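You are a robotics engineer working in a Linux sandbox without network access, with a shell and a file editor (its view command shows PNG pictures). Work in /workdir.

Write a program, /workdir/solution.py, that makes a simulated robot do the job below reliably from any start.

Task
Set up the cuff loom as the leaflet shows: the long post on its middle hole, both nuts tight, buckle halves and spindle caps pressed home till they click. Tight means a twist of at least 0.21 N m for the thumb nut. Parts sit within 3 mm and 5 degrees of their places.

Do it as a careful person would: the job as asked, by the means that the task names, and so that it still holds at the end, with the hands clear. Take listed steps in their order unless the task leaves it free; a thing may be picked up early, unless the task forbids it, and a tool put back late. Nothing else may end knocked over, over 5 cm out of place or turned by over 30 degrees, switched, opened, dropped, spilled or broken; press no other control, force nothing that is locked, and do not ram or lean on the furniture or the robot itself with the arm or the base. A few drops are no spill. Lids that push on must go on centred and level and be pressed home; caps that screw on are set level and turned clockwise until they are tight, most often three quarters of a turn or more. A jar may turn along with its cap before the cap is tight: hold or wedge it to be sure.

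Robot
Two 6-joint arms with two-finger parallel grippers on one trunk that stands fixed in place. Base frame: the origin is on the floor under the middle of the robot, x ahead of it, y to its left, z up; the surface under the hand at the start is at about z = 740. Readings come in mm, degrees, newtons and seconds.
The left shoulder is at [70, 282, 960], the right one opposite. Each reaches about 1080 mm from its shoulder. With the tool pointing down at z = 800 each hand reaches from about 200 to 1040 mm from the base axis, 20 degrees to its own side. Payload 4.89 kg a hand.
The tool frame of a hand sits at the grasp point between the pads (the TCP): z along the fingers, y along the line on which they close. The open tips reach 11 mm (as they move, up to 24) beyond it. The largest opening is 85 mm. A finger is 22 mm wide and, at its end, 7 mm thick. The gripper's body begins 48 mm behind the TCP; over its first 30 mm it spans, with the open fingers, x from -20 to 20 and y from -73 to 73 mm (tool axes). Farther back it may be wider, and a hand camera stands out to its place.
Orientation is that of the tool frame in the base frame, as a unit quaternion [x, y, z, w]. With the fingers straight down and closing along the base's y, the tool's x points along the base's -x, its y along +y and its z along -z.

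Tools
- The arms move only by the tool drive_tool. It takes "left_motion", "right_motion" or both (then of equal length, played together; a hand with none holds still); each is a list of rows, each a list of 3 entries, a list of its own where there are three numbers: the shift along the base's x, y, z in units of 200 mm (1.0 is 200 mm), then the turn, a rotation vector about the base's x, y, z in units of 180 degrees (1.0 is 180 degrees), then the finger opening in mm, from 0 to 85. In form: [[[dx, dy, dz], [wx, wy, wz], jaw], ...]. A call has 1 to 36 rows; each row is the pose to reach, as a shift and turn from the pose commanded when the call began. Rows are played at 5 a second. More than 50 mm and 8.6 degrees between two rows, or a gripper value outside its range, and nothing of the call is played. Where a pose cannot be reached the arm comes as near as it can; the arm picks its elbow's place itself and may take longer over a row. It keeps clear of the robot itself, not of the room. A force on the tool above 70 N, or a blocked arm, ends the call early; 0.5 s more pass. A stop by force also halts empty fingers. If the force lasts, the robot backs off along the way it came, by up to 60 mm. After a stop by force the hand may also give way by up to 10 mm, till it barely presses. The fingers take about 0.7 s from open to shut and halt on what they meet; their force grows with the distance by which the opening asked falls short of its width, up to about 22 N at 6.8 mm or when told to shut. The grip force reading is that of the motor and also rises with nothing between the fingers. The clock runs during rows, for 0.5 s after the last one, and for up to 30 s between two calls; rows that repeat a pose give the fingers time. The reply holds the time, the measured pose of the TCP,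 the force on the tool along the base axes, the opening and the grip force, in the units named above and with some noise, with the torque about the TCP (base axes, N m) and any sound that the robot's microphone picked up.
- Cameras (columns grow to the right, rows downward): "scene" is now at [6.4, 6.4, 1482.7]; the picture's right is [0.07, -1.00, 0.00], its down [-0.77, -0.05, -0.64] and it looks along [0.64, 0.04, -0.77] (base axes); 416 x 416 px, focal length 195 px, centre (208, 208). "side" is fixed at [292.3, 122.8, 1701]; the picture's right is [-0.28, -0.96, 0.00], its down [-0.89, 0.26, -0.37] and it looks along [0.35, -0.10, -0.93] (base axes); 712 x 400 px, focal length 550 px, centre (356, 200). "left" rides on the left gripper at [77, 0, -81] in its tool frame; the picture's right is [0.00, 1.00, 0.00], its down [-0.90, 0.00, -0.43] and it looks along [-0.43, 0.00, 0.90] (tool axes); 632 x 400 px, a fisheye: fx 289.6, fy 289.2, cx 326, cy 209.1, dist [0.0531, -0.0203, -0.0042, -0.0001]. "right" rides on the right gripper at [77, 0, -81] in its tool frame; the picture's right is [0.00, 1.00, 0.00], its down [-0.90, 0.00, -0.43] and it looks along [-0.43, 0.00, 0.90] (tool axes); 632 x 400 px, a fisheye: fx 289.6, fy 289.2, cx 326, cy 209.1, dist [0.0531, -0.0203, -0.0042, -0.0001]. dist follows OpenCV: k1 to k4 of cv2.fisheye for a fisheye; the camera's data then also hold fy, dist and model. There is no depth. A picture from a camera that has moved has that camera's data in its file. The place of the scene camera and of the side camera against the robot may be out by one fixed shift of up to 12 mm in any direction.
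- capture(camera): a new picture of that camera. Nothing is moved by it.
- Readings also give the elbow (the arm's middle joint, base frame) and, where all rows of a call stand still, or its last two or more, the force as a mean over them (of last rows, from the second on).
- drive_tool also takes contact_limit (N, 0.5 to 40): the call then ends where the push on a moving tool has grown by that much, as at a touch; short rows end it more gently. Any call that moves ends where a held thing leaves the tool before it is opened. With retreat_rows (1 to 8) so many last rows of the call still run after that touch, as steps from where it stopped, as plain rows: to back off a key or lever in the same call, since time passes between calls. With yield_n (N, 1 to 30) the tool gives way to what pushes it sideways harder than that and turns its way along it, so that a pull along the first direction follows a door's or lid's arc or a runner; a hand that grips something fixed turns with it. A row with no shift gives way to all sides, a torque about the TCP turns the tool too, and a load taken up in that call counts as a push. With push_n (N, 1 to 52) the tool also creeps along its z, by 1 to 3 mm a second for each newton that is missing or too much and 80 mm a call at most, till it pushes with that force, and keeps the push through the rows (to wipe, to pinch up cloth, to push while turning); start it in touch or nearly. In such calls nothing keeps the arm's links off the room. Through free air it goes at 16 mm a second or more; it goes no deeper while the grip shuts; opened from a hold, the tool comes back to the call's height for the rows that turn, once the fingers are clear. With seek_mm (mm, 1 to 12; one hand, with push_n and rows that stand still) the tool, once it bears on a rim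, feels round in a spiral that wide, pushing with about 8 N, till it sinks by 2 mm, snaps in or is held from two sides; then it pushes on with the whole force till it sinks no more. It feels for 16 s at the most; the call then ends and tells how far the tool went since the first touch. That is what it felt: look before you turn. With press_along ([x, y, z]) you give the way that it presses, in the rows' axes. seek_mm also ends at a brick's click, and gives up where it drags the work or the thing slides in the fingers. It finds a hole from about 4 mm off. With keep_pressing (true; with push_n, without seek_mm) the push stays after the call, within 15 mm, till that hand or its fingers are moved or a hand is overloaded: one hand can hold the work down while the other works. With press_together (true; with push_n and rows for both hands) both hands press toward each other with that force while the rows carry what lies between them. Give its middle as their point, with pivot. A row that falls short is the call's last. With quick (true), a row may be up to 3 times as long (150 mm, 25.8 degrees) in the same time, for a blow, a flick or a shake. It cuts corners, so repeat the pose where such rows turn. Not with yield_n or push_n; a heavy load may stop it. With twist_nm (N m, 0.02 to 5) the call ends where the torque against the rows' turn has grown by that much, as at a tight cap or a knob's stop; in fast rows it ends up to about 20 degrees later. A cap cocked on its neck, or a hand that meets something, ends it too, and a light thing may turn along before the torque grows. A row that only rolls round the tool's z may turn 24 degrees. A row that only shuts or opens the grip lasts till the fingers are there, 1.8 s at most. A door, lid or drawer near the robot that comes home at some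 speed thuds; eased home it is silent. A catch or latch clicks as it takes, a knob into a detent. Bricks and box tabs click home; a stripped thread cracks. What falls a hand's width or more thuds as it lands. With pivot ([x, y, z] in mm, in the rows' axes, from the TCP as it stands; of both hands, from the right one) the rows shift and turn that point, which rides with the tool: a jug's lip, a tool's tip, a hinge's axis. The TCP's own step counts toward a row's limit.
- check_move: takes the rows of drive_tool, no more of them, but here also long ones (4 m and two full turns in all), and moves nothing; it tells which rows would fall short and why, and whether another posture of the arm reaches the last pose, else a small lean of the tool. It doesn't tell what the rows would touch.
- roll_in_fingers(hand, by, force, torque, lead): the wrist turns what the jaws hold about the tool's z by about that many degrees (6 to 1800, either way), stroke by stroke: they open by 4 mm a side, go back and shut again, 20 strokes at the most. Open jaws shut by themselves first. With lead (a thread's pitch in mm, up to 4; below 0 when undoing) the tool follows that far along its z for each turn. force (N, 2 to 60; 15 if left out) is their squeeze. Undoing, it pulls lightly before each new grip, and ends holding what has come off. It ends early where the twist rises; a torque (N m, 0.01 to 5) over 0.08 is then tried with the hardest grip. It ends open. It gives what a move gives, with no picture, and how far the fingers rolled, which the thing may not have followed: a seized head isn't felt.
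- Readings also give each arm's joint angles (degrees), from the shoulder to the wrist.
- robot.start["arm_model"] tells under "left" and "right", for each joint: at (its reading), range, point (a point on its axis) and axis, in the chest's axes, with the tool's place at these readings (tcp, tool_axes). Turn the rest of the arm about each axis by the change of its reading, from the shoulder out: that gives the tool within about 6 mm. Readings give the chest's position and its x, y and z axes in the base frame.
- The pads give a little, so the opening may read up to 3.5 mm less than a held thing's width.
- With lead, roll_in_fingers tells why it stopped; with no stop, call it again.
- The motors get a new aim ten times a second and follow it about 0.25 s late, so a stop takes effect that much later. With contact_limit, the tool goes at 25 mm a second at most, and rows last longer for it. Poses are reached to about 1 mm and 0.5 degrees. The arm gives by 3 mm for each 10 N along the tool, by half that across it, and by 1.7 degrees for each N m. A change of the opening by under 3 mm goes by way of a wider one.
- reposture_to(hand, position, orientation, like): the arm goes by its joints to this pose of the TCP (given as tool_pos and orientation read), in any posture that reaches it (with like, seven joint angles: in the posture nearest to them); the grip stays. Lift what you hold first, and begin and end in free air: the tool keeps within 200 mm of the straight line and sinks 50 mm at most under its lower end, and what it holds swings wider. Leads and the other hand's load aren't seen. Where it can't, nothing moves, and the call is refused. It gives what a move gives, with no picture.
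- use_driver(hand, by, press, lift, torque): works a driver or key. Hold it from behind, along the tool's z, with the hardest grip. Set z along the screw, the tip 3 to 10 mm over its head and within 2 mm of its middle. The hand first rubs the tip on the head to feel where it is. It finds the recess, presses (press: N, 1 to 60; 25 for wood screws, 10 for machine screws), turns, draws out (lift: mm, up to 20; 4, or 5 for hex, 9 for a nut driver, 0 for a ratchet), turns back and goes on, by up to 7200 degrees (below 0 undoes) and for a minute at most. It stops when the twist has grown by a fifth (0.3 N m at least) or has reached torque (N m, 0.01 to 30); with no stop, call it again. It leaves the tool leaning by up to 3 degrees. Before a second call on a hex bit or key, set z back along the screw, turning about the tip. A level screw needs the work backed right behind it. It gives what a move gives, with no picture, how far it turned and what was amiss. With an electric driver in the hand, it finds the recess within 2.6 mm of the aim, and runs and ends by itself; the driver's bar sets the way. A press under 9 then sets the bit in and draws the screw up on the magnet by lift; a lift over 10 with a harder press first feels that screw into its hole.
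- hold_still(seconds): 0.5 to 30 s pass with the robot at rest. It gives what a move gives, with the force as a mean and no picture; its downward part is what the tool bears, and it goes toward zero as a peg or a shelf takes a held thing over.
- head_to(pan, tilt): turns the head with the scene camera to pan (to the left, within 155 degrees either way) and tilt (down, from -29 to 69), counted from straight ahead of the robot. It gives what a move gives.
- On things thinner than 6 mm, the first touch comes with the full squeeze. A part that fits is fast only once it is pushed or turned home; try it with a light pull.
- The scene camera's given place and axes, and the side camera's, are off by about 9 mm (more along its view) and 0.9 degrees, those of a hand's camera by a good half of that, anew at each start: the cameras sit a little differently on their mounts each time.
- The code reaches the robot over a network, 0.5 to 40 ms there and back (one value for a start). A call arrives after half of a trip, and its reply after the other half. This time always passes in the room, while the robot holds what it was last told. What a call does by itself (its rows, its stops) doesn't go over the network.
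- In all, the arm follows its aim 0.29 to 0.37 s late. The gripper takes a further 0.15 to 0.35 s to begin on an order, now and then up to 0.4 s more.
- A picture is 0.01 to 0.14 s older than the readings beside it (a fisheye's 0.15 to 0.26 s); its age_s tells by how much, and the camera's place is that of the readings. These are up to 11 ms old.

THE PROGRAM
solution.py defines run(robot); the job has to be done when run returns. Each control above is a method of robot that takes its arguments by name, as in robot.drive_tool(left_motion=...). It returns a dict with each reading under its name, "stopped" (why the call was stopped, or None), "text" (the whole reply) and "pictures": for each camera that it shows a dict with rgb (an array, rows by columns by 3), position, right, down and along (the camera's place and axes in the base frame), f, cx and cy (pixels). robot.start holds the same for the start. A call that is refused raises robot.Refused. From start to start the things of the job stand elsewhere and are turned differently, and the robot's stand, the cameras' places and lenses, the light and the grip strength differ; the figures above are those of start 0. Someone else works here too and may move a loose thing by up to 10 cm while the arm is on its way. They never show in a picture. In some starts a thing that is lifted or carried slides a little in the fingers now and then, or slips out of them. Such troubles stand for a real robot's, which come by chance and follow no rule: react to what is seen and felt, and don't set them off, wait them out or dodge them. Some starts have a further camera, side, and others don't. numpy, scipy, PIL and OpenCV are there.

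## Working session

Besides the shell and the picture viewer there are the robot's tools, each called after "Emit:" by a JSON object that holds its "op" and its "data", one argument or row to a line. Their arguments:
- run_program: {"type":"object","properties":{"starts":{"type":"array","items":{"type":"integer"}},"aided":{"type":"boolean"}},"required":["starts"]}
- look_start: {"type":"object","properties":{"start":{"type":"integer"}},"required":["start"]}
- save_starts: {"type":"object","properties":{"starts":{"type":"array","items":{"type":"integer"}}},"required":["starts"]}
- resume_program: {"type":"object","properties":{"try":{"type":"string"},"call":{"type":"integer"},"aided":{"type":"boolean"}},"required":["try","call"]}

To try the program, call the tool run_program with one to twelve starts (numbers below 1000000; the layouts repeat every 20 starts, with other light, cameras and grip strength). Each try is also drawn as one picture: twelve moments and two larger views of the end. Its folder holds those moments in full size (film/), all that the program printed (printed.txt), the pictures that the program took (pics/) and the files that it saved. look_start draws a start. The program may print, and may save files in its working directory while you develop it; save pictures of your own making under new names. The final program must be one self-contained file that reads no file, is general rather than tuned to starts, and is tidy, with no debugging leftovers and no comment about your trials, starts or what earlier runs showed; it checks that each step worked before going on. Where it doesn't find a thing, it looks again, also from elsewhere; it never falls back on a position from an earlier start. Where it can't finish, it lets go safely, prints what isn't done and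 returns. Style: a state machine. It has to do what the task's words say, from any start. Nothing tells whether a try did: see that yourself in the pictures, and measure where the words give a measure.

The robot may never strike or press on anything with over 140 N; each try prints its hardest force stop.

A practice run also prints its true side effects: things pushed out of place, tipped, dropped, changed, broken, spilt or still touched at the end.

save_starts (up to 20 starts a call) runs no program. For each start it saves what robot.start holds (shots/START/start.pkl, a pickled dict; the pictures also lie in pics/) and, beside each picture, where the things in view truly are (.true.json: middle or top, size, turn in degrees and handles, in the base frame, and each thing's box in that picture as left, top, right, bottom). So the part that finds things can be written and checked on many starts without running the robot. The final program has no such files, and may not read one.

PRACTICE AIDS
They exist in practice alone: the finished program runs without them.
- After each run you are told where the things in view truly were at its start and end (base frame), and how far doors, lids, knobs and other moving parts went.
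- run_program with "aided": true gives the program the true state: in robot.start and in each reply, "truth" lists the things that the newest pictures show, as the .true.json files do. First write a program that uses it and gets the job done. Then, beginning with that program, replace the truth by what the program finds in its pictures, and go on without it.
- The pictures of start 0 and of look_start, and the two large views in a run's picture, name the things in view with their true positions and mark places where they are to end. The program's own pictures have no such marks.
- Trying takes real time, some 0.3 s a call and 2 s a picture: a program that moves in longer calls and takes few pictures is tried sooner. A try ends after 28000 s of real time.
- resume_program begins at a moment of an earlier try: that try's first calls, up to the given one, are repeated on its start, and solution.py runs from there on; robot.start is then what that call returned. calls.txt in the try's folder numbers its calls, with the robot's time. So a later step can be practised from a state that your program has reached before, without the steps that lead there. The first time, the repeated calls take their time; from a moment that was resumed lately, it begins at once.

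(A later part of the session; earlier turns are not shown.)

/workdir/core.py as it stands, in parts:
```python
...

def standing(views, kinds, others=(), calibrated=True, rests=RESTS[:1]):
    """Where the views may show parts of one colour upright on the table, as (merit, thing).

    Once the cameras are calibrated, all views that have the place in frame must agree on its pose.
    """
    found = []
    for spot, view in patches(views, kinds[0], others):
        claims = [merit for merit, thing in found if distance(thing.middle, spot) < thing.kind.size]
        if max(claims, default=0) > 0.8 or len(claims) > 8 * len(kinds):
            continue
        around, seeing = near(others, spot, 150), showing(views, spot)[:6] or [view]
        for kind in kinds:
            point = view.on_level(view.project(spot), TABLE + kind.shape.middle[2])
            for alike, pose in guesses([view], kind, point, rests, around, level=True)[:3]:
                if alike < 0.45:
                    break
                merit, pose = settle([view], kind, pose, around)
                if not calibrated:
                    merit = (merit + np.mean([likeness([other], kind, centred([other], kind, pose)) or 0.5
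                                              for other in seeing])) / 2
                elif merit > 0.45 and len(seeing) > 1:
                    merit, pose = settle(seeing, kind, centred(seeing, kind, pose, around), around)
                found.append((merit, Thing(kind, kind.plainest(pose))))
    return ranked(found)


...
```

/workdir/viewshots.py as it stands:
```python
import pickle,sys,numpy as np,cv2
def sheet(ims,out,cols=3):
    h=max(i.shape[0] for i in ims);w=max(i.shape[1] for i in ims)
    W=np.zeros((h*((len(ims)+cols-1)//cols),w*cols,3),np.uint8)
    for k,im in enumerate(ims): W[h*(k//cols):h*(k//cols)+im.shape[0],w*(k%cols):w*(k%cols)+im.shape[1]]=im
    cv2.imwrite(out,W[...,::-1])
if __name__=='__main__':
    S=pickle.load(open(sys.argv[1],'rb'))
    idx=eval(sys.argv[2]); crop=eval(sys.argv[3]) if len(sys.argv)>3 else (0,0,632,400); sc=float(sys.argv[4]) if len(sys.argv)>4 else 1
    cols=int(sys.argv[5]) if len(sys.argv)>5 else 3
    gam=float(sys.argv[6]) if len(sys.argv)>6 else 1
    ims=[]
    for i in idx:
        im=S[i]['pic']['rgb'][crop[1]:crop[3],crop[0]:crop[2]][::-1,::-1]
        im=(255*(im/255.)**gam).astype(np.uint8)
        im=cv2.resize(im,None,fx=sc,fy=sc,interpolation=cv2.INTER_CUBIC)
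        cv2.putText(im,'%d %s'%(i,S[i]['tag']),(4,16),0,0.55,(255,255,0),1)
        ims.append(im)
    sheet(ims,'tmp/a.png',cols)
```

```bash
cd /workdir && cat rec.py; for k in 'thumb nut' 'spindle cap'; do grep -h "standing $k" runs/02[0-3]_*/log.txt | grep -o "$k [0-9.]* \[[^]]*\] t0;.*" | awk -F';' 'NF>3{print $3}' | grep ' t0' | awk '{print $3}' | sort -rn | head -8 | tr '\n' ' '; echo; done; for d in runs/02[0-3]_*; do awk '/STATE choose/{exit} /standing (thumb nut|spindle cap|buckle|orange|green|.* post)/{print}' $d/log.txt | tail -6 | sed -E 's/\[[^]]*\] t0//g; s/standing//; s/(thumb |spindle |buckle | bobbin| post)//g' | tr -s ' ' | tr '\n' '|' | cut -c1-330; echo; done | head -40
```

```text
from core import *
import pickle,glob
np.set_printoptions(suppress=True,precision=2,linewidth=220)
def load(run): return pickle.load(open(glob.glob(f'/workdir/runs/{run}*/rec.pkl')[0],'rb'))
def pose(o,h): return Pose(Rotation.from_quat(o[h+'_orientation']).as_matrix(),o[h+'_tool_pos'])
def views(R,mounts=None):
    mounts=mounts or {h:Unknown(MOUNT,MOUNT_SPREAD,MOUNT) for h in('left','right')}
    V={};last=R[0][2]
    for h in('left','right'): V[h]=View(last['pictures'][h],pose(last,h),last[h+'_width'],mounts[h])
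    k=0
    for n,(name,kw,o) in enumerate(R):
        if name=='capture':
            h=kw['camera'];k+=1;V[k]=View(o['pictures'][h],pose(last,h),last[h+'_width'],mounts[h]);V[k].side=h
            t=o.get('truth');V[k].truth=t['things'] if isinstance(t,dict) else t
        elif 'left_tool_pos' in o: last=o
    return V,mounts
def logged_mounts(run):
    import re
    l=[l for l in open(glob.glob(f'/workdir/runs/{run}*/log.txt')[0]) if 'mounts' in l][-1]
    a=[np.array([float(x) for x in m.split(',')]) for m in re.findall(r'array\(\[(.*?)\]\)',l)]
    M={}
    for h,v in zip(('left','right'),a): M[h]=Unknown(MOUNT,MOUNT_SPREAD,MOUNT);M[h].move(v)
    return M
from viewshots import sheet
def draw(v,bodies=(),crop=None,sc=1,reach=2,text=''):
    im=cv2.resize(v.rgb,None,fx=sc,fy=sc,interpolation=cv2.INTER_CUBIC) if sc!=1 else v.rgb.copy()
    for s,p in bodies:
        e=Edges(v,s,p,reach,[b for b in bodies if b[1] is not p])
        for q,w in zip(v.project(p(e.points)),e.weight): cv2.circle(im,tuple(int(round(x)) for x in (q+0.5)*sc-0.5),1 if sc>1 else 0,(0,255,0) if w>0 else (255,0,255),-1)
    if crop is not None:
        c=v.project(np.array(crop[0],float));r=crop[1];x0=int(np.clip(c[0]-r,0,632-2*r));y0=int(np.clip(c[1]-r,0,400-2*r))
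        im=im[int(y0*sc):int((y0+2*r)*sc),int(x0*sc):int((x0+2*r)*sc)]
    im=np.ascontiguousarray(im[::-1,::-1]);cv2.putText(im,str(text),(4,16),0,0.55,(255,255,0),1)
    return im
0.75 0.73 0.64 0.62 0.62 0.61 0.60 0.59 
0.81 0.79 0.73 0.66 0.60 0.59 0.58 0.57 
 long 0.89 ; short 0.79 ; short 0.45 ; short 0.43 ;| orange 0.97 ;| green 0.92 ;| socket 0.91 ; tongue 0.87 ;| nut 0.86 ; nut 0.80 ; nut 0.59 ;| cap 0.88 ; cap 0.83 ; cap 0.50 ; cap 0.37 ;|

 long 0.89 ; short 0.86 ; short 0.44 ; long 0.44 ;| orange 0.95 ;| green 0.94 ;| socket 0.89 ; tongue 0.84 ;| nut 0.84 ; nut 0.82 ; nut 0.52 ;| cap 0.91 ; cap 0.87 ; cap 0.45 ; cap 0.43 ;|

 long 0.89 ; short 0.89 ; short 0.43 ;| orange 0.97 ;| green 0.91 ;| socket 0.89 ; tongue 0.87 ;| nut 0.85 ; nut 0.81 ; nut 0.60 ;| cap 0.92 ; cap 0.91 ; cap 0.44 ; cap 0.29 ;|

 short 0.86 ; long 0.76 ; long 0.45 ;| orange 0.97 ;| green 0.95 ;| tongue 0.90 ; socket 0.89 ;| nut 0.88 ; nut 0.84 ; nut 0.55 ; nut 0.54 ;| cap 0.88 ; cap 0.88 ; cap 0.50 ; cap 0.18 ;|

 short 0.89 ; long 0.86 ;| orange 0.95 ;| green 0.96 ; green 0.43 ;| socket 0.90 ; tongue 0.85 ;| nut 0.84 ; nut 0.83 ; nut 0.56 ; nut 0.50 ;| cap 0.91 ; cap 0.87 ; cap 0.44 ; cap 0.41 ;|

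 short 0.85 ; long 0.84 ;| orange 0.97 ;| green 0.86 ;| socket 0.86 ; tongue 0.85 ;| nut 0.83 ; nut 0.74 ; nut 0.50 ; nut 0.45 ;| cap 0.89 ; cap 0.81 ; cap 0.54 ; cap 0.50 ;|

 long 0.88 ; short 0.85 ; short 0.45 ; short 0.45 ;| orange 0.94 ;| green 0.95 ;| socket 0.89 ; tongue 0.85 ; tongue 0.42 ;| nut 0.91 ; nut 0.89 ; nut 0.55 ;| cap 0.87 ; cap 0.86 ; cap 0.47 ; cap 0.45 ;|

 long 0.88 ; short 0.82 ; long 0.44 ; short 0.42 ;| orange 0.97 ;| green 0.96 ;| tongue 0.92 ; socket 0.85 ;| nut 0.92 ; nut 0.75 ; nut 0.55 ; nut 0.53 ;| cap 0.86 ; cap 0.81 ; cap 0.52 ; cap 0.36 ;|

 short 0.85 ; long 0.81 ; short 0.40 ; short 0.38 ;| orange 0.96 ;| green 0.94 ; green 0.55 ; green 0.28 ;| tongue 0.88 ; socket 0.87 ;| nut 0.89 ; nut 0.84 ; nut 0.73 ; nut 0.62 ;| cap 0.87 ; cap 0.87 ; cap 0.43 ; cap 0.42 ;|

 long 0.89 ; short 0.82 ;| orange 0.92 ;| green 0.93 ;| socket 0.90 ; tongue 0.88 ;| nut 0.90 ; nut 0.89 ; nut 0.57 ; nut 0.43 ;| cap 0.90 ; cap 0.87 ; cap 0.44 ; cap 0.41 ;|

 short 0.88 ; long 0.85 ; short 0.43 ;| orange 0.95 ;| green 0.95 ;| tongue 0.88 ; socket 0.87 ;| nut 0.89 ; nut 0.87 ; nut 0.56 ; nut 0.54 ;| cap 0.89 ; cap 0.86 ; cap 0.44 ; cap 0.42 ;|

 long 0.82 ; short 0.81 ;| orange 0.94 ;| green 0.91 ; green 0.38 ; green 0.19 ;| tongue 0.88 ; socket 0.84 ;| nut 0.87 ; nut 0.84 ; nut 0.57 ;| cap 0.88 ; cap 0.87 ; cap 0.47 ; cap 0.45 ;|

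 long 0.89 ; short 0.88 ; short 0.45 ; long 0.45 ;| orange 0.97 ;| green 0.95 ;| tongue 0.89 ; socket 0.87 ;| nut 0.90 ; nut 0.90 ; nut 0.53 ; nut 0.39 ;| cap 0.90 ; cap 0.89 ; cap 0.51 ; cap 0.37 ;|

 long 0.89 ; short 0.84 ; short 0.44 ; short 0.43 ;| orange 0.97 ;| green 0.94 ;| socket 0.90 ; tongue 0.89 ;| nut 0.91 ; nut 0.86 ; nut 0.64 ; nut 0.31 ;| cap 0.84 ; cap 0.83 ; cap 0.38 ; cap 0.37 ;|

 short 0.84 ; long 0.83 ;| orange 0.96 ;| green 0.93 ;| socket 0.89 ; tongue 0.88 ;| nut 0.90 ; nut 0.89 ; nut 0.53 ; nut 0.30 ;| cap 0.93 ; cap 0.82 ; cap 0.57 ; cap 0.52 ;|

 long 0.88 ; short 0.84 ;| orange 0.93 ;| green 0.94 ;| tongue 0.87 ; socket 0.80 ;| nut 0.92 ; nut 0.87 ; nut 0.62 ; nut 0.45 ;| cap 0.94 ; cap 0.93 ; cap 0.79 ; cap 0.56 ;|

 long 0.88 ; short 0.86 ; short 0.43 ; short 0.41 ;| orange 0.96 ; orange 0.34 ;| green 0.95 ;| tongue 0.88 ; socket 0.86 ;| nut 0.91 ; nut 0.91 ; nut 0.57 ; nut 0.53 ;| cap 0.94 ; cap 0.94 ; cap 0.50 ; cap 0.48 ;|

 long 0.87 ; short 0.86 ;| orange 0.89 ;| green 0.93 ; green 0.53 ;| tongue 0.86 ; socket 0.84 ;| nut 0.88 ; nut 0.85 ; nut 0.75 ; nut 0.60 ;| cap 0.95 ; cap 0.92 ; cap 0.56 ; cap 0.51 ;|

 long 0.88 ; short 0.85 ; short 0.45 ;| orange 0.96 ; orange 0.13 ;| green 0.94 ;| socket 0.89 ; tongue 0.86 ;| nut 0.90 ; nut 0.76 ; nut 0.57 ; nut 0.08 ;| cap 0.94 ; cap 0.93 ; cap 0.56 ; cap 0.45 ;|

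 long 0.88 ; short 0.85 ; short 0.45 ; long 0.45 ;| orange 0.94 ;| green 0.93 ;| tongue 0.87 ; socket 0.85 ;| nut 0.92 ; nut 0.88 ; nut 0.54 ; nut 0.54 ;| cap 0.93 ; cap 0.92 ; cap 0.60 ; cap 0.54 ;|
```

```bash
cd /workdir && wc -l src/*.py && ls runs 2>/dev/null | tail -5; ls
```

```text
   12 src/a_head.py
  109 src/b_geom.py
  120 src/c_shape.py
  101 src/c_shape2.py
   34 src/c_shape3.py
  103 src/c_shape4.py
  168 src/d_view.py
  101 src/d_view2.py
  239 src/d_view3.py
  112 src/d_view4.py
  137 src/e_arm.py
  157 src/f_bench.py
   46 src/g_jobs.py
   72 src/h_work.py
  337 src/i_work.py
 1848 total
023_start75
023_start76
023_start78
023_start79
023_start80
__pycache__
build.py
cal0.py
cal1.py
core.py
dev_tail.py
devlib.py
dump.py
ed.py
epi.py
lg.sh
m1.py
m2.py
m3.py
m4.py
measure.py
mont.py
off.py
pics
rec.py
runs
shots
solution.py
src
src_021
src_022
src_old
start0
story.py
t1.py
t10.py
t11.py
t12.py
t13.py
t14.py
t15.py
t16.py
t17.py
t18.py
t19.py
t2.py
t20.py
t21.py
t22.py
t23.py
t24.py
t25.py
t26.py
t27.py
t28.py
t29.py
t3.py
t4.py
t5.py
t6.py
t7.py
t8.py
t9.py
tmp
viewshots.py
xlib.py
```

```bash
cd /workdir && cat src/i_work.py
```

```text
# ----------------------------------------------------------------------------- the state machine

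class Worker:
    """Each state is a method that returns the next one. A Fault leads to `recover`."""

    def __init__(self, robot):
        self.robot, self.arms = robot, [Arm(robot, "left"), Arm(robot, "right")]
        self.bench, self.jobs = Bench(self.arms), leaflet()
        self.planner, self.arm = Planner(self.bench), self.arms[0]
        self.first_views = [arm.view(robot.start) for arm in self.arms]
        self.job = self.part = self.hold = self.in_hand = None
        self.hints, self.leads, self.searched, self.sweeps, self.misses = [], [], [], [], []
        self.faults = self.tries = 0

    def run(self):
        state = self.survey
        while state and self.faults < MOST_FAULTS + 4:
            try:
                state = state()
            except (Fault, self.robot.Refused) as fault:
                print(f"{self.job.name if self.job else 'survey'}: {fault}")
                self.faults += 1
                state = self.recover
        for job in self.jobs:
            if not job.thing:
                print(f"not done: {job.name}")

    # Helpers.

    def hover(self, tool, part):
        """The pose above a tool pose from which a part is seen well."""
        height = max(CLEAR + 25, part.corners[:, 2].max() + 85)
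        return self.arm.within_reach(pointing_down((*tool.p[:2], height), facing(tool)))

    def carrying(self, tool):
        """The pose above a tool pose at which the hand and its part clear everything."""
        points = np.vstack([self.in_hand(self.job.kind.shape.corners), hand_points(self.hold.width, self.hold.opening)])
        return tool.shifted((CLEAR - tool(points)[:, 2].min()) * UP)

    def gap(self):
        """From the held part's tip to its place: how far along the part's way, and across it."""
        job, home = self.job, self.planner.home(self.job)
        return job.axes @ home.R.T @ (home(job.tip) - (self.arm.pose @ self.in_hand)(job.tip))

    def along(self, *gap):
        """The shift in the base frame for one along and across the part's way."""
        return self.planner.home(self.job).R @ self.job.axes[:len(gap)].T @ gap

    def measure(self, view, thing, others=()):
        """Measures a mounted part within the play that it has. Gives the merit."""
        if thing.kind is SPINDLE:
            spread, frame = (0.2, 0.2, 0, 1.5, 1.5, 0), Pose(p=thing.pose([0, 0, 7]))
        else:
            spread, frame = (1, 1, 0, 0, 0, 1), None
        merit, thing.pose = settle([view], thing.kind, thing.pose, [*self.bench.bodies(thing), *others],
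                                   spread, frame=frame)
        return merit

    def measure_held(self, view):
        """Measures the part between the pads. If it has slid, it has done so in their plane."""
        tool, kind, others = self.arm.pose, self.job.kind, self.bench.bodies()
        pads = tool @ Pose(p=(0, 0, tip_reach(self.hold.width) - 10))
        fits = [settle([view], kind, tool @ self.in_hand, others, (2, 0.3, 0.5, 0, 0, 0.3), frame=pads)]
        for drop, lean in product((0, 4, 9), (0, -7, 7, -16, 16)) if fits[0][0] < 0.88 else ():
            start = (tool @ self.in_hand).turned(lean * tool.R[:, 1], pads.p).shifted(-drop * UP)
            merit, pose = settle([view], kind, start, others, (4, 0.3, 4, 0, 6, 0.3), (6, 3, 2, 2), pads)
            fits.append((merit - 0.04, pose))
        merit, self.part.pose = best_first(fits)[0]
        self.in_hand = tool.inv() @ self.part.pose
        return merit

    def lose(self, spot=None):
        """Begins a search for the job's part, at the spot where it was last."""
        if self.part in self.bench.loose:
            self.bench.loose.remove(self.part)
        self.hints = [self.part.pose] if self.part else []
        spot = self.bench.bed.middle if spot is None else spot
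        self.part, self.searched, self.sweeps = None, [], [600, 450, 720]
        self.leads = [(1.0, spot), (0.62, None), (0.7, spot), (0.5, None), (0.48, None)]
        self.leads += [(0.47 - distance(other, spot) / 2e4, np.array(other))
                       for other in product((380, 560, 740), range(-450, 451, 180), (TABLE,))]
        return self.search

    def visits(self, spot):
        """How often this search has looked round a spot."""
        return 0 if spot is None else sum(distance(spot[:2], other[:2]) < 40 for other in self.searched)

    # The states.

    def survey(self):
        views, self.first_views = self.first_views, []
        self.bench.survey(views)
        return self.choose

    def choose(self):
        """Takes up the next job, with the handiest of the parts for it."""
        self.job = next((job for job in self.jobs if not job.thing), None)
        if not self.job:
            return self.finish
        parts = [thing for thing in self.bench.loose if thing.kind is self.job.kind]
        if self.part not in parts:
            if not parts:
                return self.lose()
            self.part = cheapest((self.planner.taking(self.job, part, self.arms)[0], part) for part in parts)[1]
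        return self.locate

    def search(self):
        """Follows the most promising lead to a missing part: a spot to look round, or the whole table."""
        bench, kind = self.bench, self.job.kind
        promises = [promise - 0.15 * self.visits(spot) for promise, spot in self.leads]
        if max(promises, default=0) < 0.4:
            print(f"{self.job.name}: the {kind.name} is nowhere to be seen")
            return self.finish
        spot = self.leads.pop(np.argmax(promises))[1]
        visits = self.visits(spot)
        views = bench.overview(self.sweeps.pop(0)) if spot is None else bench.look_round(spot, visits)
        self.searched += [] if spot is None else [spot]
        bench.check_bed(views) or bench.find_bed(views)
        if kind is SPINDLE and not bench.block and bench.find_block(views):
            return self.choose
        hints = [self.planner.home(self.job), *self.hints]
        for merit, thing in bench.candidates(views, kind, spot, hints, was_seen=bool(self.hints)):
            if spot is not None and distance(thing.middle[:2], spot[:2]) < 70 and merit > 0.72 - 0.06 * visits:
                self.part = thing
                bench.loose.append(thing)
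                return self.choose
            self.leads.append((merit, thing.middle))
        return self.search

    def locate(self):
        """Looks at the part from close above."""
        part, kind = self.part, self.part.kind
        cost, self.arm, tool, self.hold = self.planner.taking(self.job, part, self.arms)
        if np.isinf(cost):
            raise Fault("neither hand reaches the part")
        self.bench.use(self.arm)
        self.arm.travel(self.hover(tool, part), jaw=min(self.hold.opening + 16, 85))
        view, others = self.arm.view(), self.bench.bodies(part)
        fits = [settle([view], kind, part.pose, others)]
        if kind is SPINDLE:
            merit, pose = settle([view], kind, part.pose, others, (4, 4, 1, 4, 4, 4), (7, 4, 2, 2))
            fits.append((merit - 0.2, pose))
        else:
            fits.append(settle([view], kind, centred([view], kind, part.pose, others), others))
        merit, pose = best_first(fits)[0]
        if merit < (0.4 if kind is SPINDLE else max(0.5, 0.68 - 0.03 * self.faults)):
            self.planner.failed.append(tool)
            raise Fault("the part isn't where it was")
        part.pose = kind.plainest(pose)
        return self.pick

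    def pick(self):
        """Grips the part and lifts it."""
        arm, part, failed = self.arm, self.part, self.planner.failed
        cost, _, tool, hold = self.planner.taking(self.job, part, [arm])
        if np.isinf(cost):
            return self.locate
        failed.append(tool)
        arm.move(tool.at_height(arm.aim.p[2]), jaw=hold.opening)
        if arm.move(tool, step=4, contact_limit=TOUCH) and arm.pose.p[2] > tool.p[2] + 2:
            raise Fault("the fingers met something on their way to the part")
        arm.grip(0)
        if not hold.narrowest < arm.width < hold.width + 4.5:
            raise Fault(f"the fingers closed to {arm.width:.0f} mm, not on the part")
        error = arm.pose.inv() @ tool
        self.in_hand = Pose(turn(turn_vector(error.R) * (0, 1, 0)), error.p * (1, 0, 1)) @ hold.grasp.inv()
        self.hold, self.misses, self.tries, arm.held_width = hold, [], 0, arm.width
        self.bench.loose.remove(part)
        failed.pop()
        short, *across = self.gap()
        skew = turn_vector(self.planner.home(self.job).R.T @ part.pose.R) * (1, 1, not part.kind.is_round)
        if -10 < short < self.job.entry - 3 and np.hypot(*across) < 3 and np.linalg.norm(skew) < 10:
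            return self.press
        arm.rise(self.carrying(arm.aim).p[2])
        return self.carry if hold.direct else self.set_down

    def carry(self):
        """Brings the part to where the camera sees both it and its place."""
        kind = self.job.kind
        cost, tool = self.planner.placing(self.job, self.arm, self.hold, self.in_hand, self.part)
        if cost >= BLOCKED:
            return self.set_down
        back = 60 if kind.material == "blue" else 45 if kind.is_round else 0
        self.arm.travel(self.arm.within_reach(self.carrying(tool.shifted(-back * tool.R[:, 0]))))
        return self.aim

    def aim(self):
        """Measures the part in the hand, the bed, and what the part goes on."""
        job, bench, view, before = self.job, self.bench, self.arm.view(), self.in_hand
        if self.measure_held(view) < (0.35 if job.kind is SPINDLE else 0.6):
            raise Fault("the part isn't held as it should be")
        if distance(self.in_hand(job.tip), before(job.tip)) > 2:
            self.misses = []
        if not bench.check_bed([view], [self.part.body]):
            if bench.find_bed([view], [self.part.body]):
                return self.carry
            raise Fault("the bed isn't where it was")
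        if job.base:
            self.measure(view, job.base.thing, [self.part.body])
        return self.approach

    def approach(self):
        """Brings the part to just before the mouth of its place."""
        arm, job, home = self.arm, self.job, self.planner.home(self.job)
        tool = cheapest((distance(pose.R, arm.aim.R), pose)
                        for pose in (home @ spin @ self.in_hand.inv() for spin in job.kind.turns))[1]
        back, ready = (tool.shifted(self.along(-job.entry - gap)) for gap in (9, 3.5))
        arm.move(back.at_height(max(arm.aim.p[2], back.p[2])))
        if arm.move(back, (ready, 2), step=5, contact_limit=TOUCH) and self.gap()[0] > job.entry + 3:
            return self.withdraw
        return self.feel

    def feel(self):
        """Tries with a light touch whether the part enters, each time at the likeliest spot."""
        arm, job = self.arm, self.job
        start = arm.aim.shifted(self.along(*0.8 * (self.gap() + (-job.entry - 3, *likeliest(self.misses)))))
        touched = arm.move((start, 3), start.shifted(self.along(9.5)), step=1.5, rest=0, contact_limit=TOUCH)
        if touched and job.kind is SPINDLE and self.tries % 3 == 2 and self.gap()[0] > job.entry - 3.5:
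            arm.drive([(arm.aim, 0)], push_n=job.force, seek_mm=4, press_along=self.along(1).tolist())
        short, *across = self.gap()
        if short < job.entry - 3.5 or "snap" in arm.text:
            return self.press
        self.misses.append(-np.array(across))
        if self.tries % 6 == 5:
            return self.withdraw
        self.tries += 1
        arm.move(arm.aim.shifted(self.along(min(short - job.entry, 0) - 3)), step=2)
        return self.feel

    def press(self):
        """Pushes the part home: till it clicks or bears at full depth (twice, if it should click)."""
        arm, job, signs = self.arm, self.job, int("snap" in self.arm.text)
        for _ in range(3):
            rest = max(self.gap()[0], 0)
            near_home, beyond = (arm.aim.shifted(self.along(way)) for way in (max(rest - 3, 0), rest + 5))
            touched = arm.move((near_home, 3), beyond, step=1.5, contact_limit=job.force)
            signs += (touched and self.gap()[0] < job.slack) + 2 * ("snap" in arm.text)
            if signs > job.clicks:
                return self.fasten if job.kind is NUT else self.release
        print(f"{job.name}: stopped {self.gap()[0]:.1f} mm short of its place")
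        return self.withdraw

    def withdraw(self):
        """Takes the part back out, to measure everything again."""
        arm = self.arm
        arm.move(arm.aim.shifted(self.along(min(self.gap()[0] - self.job.entry, 0) - 6)), step=3)
        arm.rise(self.carrying(arm.aim).p[2])
        self.tries += 6 - self.tries % 6
        if self.tries >= MOST_TRIES:
            raise Fault("it doesn't go on")
        return self.carry

    def fasten(self):
        """Runs the nut down stroke by stroke, then twists it tight, asking less where the fingers slip."""
        arm, home, wide, narrow, torque = self.arm, self.planner.home(self.job), 38, 26, TIGHTEST
        yaw = facing(arm.aim) + wrap(home.yaw - facing(arm.aim), 180)
        z = home.p[2] + min(self.gap()[0], 0)
        arm.grip(wide)
        for _ in range(16):
            height = max(z, TABLE + BED_TOP + FOOT) + NUT.holds[0].grasp.p[2]
            first = pointing_down((*home.p[:2], height), yaw + SWING)
            arm.move(first, jaw=wide)
            rolls = [arm.aim @ Pose.flat(0, 0, 0, angle) for angle in np.linspace(0, 2 * SWING, 5)]
            stroke = [(pose, narrow) for pose in rolls + rolls[-1:]] + [(pose, wide) for pose in rolls[::-1] + rolls[:1]]
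            z -= 3 * 2 * SWING / 360 * PITCH
            if arm.drive(3 * stroke, twist_nm=SNUG):
                arm.grip(wide)
                arm.move(first)
                arm.read(self.robot.roll_in_fingers(hand=arm.side, by=80, lead=PITCH, torque=torque))
                arm.jaw, torque = arm.width, max(torque - 0.025, TIGHT)
                if "torque asked" in (arm.stopped or ""):
                    arm.grip(self.hold.opening)
                    arm.move(pointing_down(arm.aim.p, yaw))
                    return self.release
        raise Fault("the nut doesn't get tight")

    def release(self):
        """Lets go of the part in its place, and rises to look at it."""
        arm, job, part = self.arm, self.job, self.part
        part.pose, self.in_hand = self.planner.home(job), None
        if job.kind is NUT:
            part.pose = part.pose.at_height(TABLE + BED_TOP + FOOT)
        arm.grip(self.hold.opening)
        above = self.hover(arm.aim, part)
        arm.move((arm.aim.shifted(30 * UP), 10), arm.aim.at_height(above.p[2]), above, rest=2)
        return self.check

    def check(self):
        """Looks whether the part has stayed in its place."""
        part, before = self.part, self.part.middle
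        merit = self.measure(self.arm.view(), part)
        if merit < (0.4 if part.kind is SPINDLE else 0.55) or distance(part.middle, before) > 3:
            raise Fault("the part isn't in its place")
        print(f"{self.job.name}: done")
        self.job.thing, self.faults, self.planner.failed = part, 0, []
        self.bench.mounted.append(part)
        return self.choose

    def set_down(self):
        """Stands the part on a free spot, to take it anew."""
        arm, part = self.arm, self.part
        tool = self.planner.setting_down(self.job, arm, self.hold, self.in_hand, part)
        self.planner.failed.append(tool)
        arm.travel(self.carrying(tool))
        self.measure_held(arm.view())
        arm.move((tool.shifted(6 * UP), 4), tool.shifted(-12 * UP), step=1.5, contact_limit=3)
        self.planner.failed.pop()
        part.pose, self.in_hand, arm.held_width = arm.pose @ self.in_hand, None, None
        arm.drive([(arm.aim, jaw) for jaw in np.linspace(arm.width, self.hold.opening + 6, 5)])
        arm.rise(CLEAR + 50)
        self.faults += 1
        return self.lose(part.middle) if self.faults < MOST_FAULTS else self.finish

    def recover(self):
        """Gets the hand free after a fault, and goes on from what is known."""
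        arm = self.arm
        arm.read(self.robot.hold_still(seconds=0.5))
        if not self.job:
            return self.survey if self.faults < MOST_FAULTS and not self.jobs[0].thing else None
        if arm.held_width:
            arm.rise(self.carrying(arm.aim).p[2])
            return self.set_down
        spot = arm.pose.p if self.in_hand or not self.part else self.part.middle
        self.in_hand = None
        arm.grip(min(arm.width + 12, 85))
        arm.rise(CLEAR + 50)
        return self.lose(spot) if self.faults < MOST_FAULTS else self.finish

    def finish(self):
        """Takes both hands away."""
        self.job = None
        for arm in self.arms:
            arm.park()


def run(robot):
    Worker(robot).run()
```

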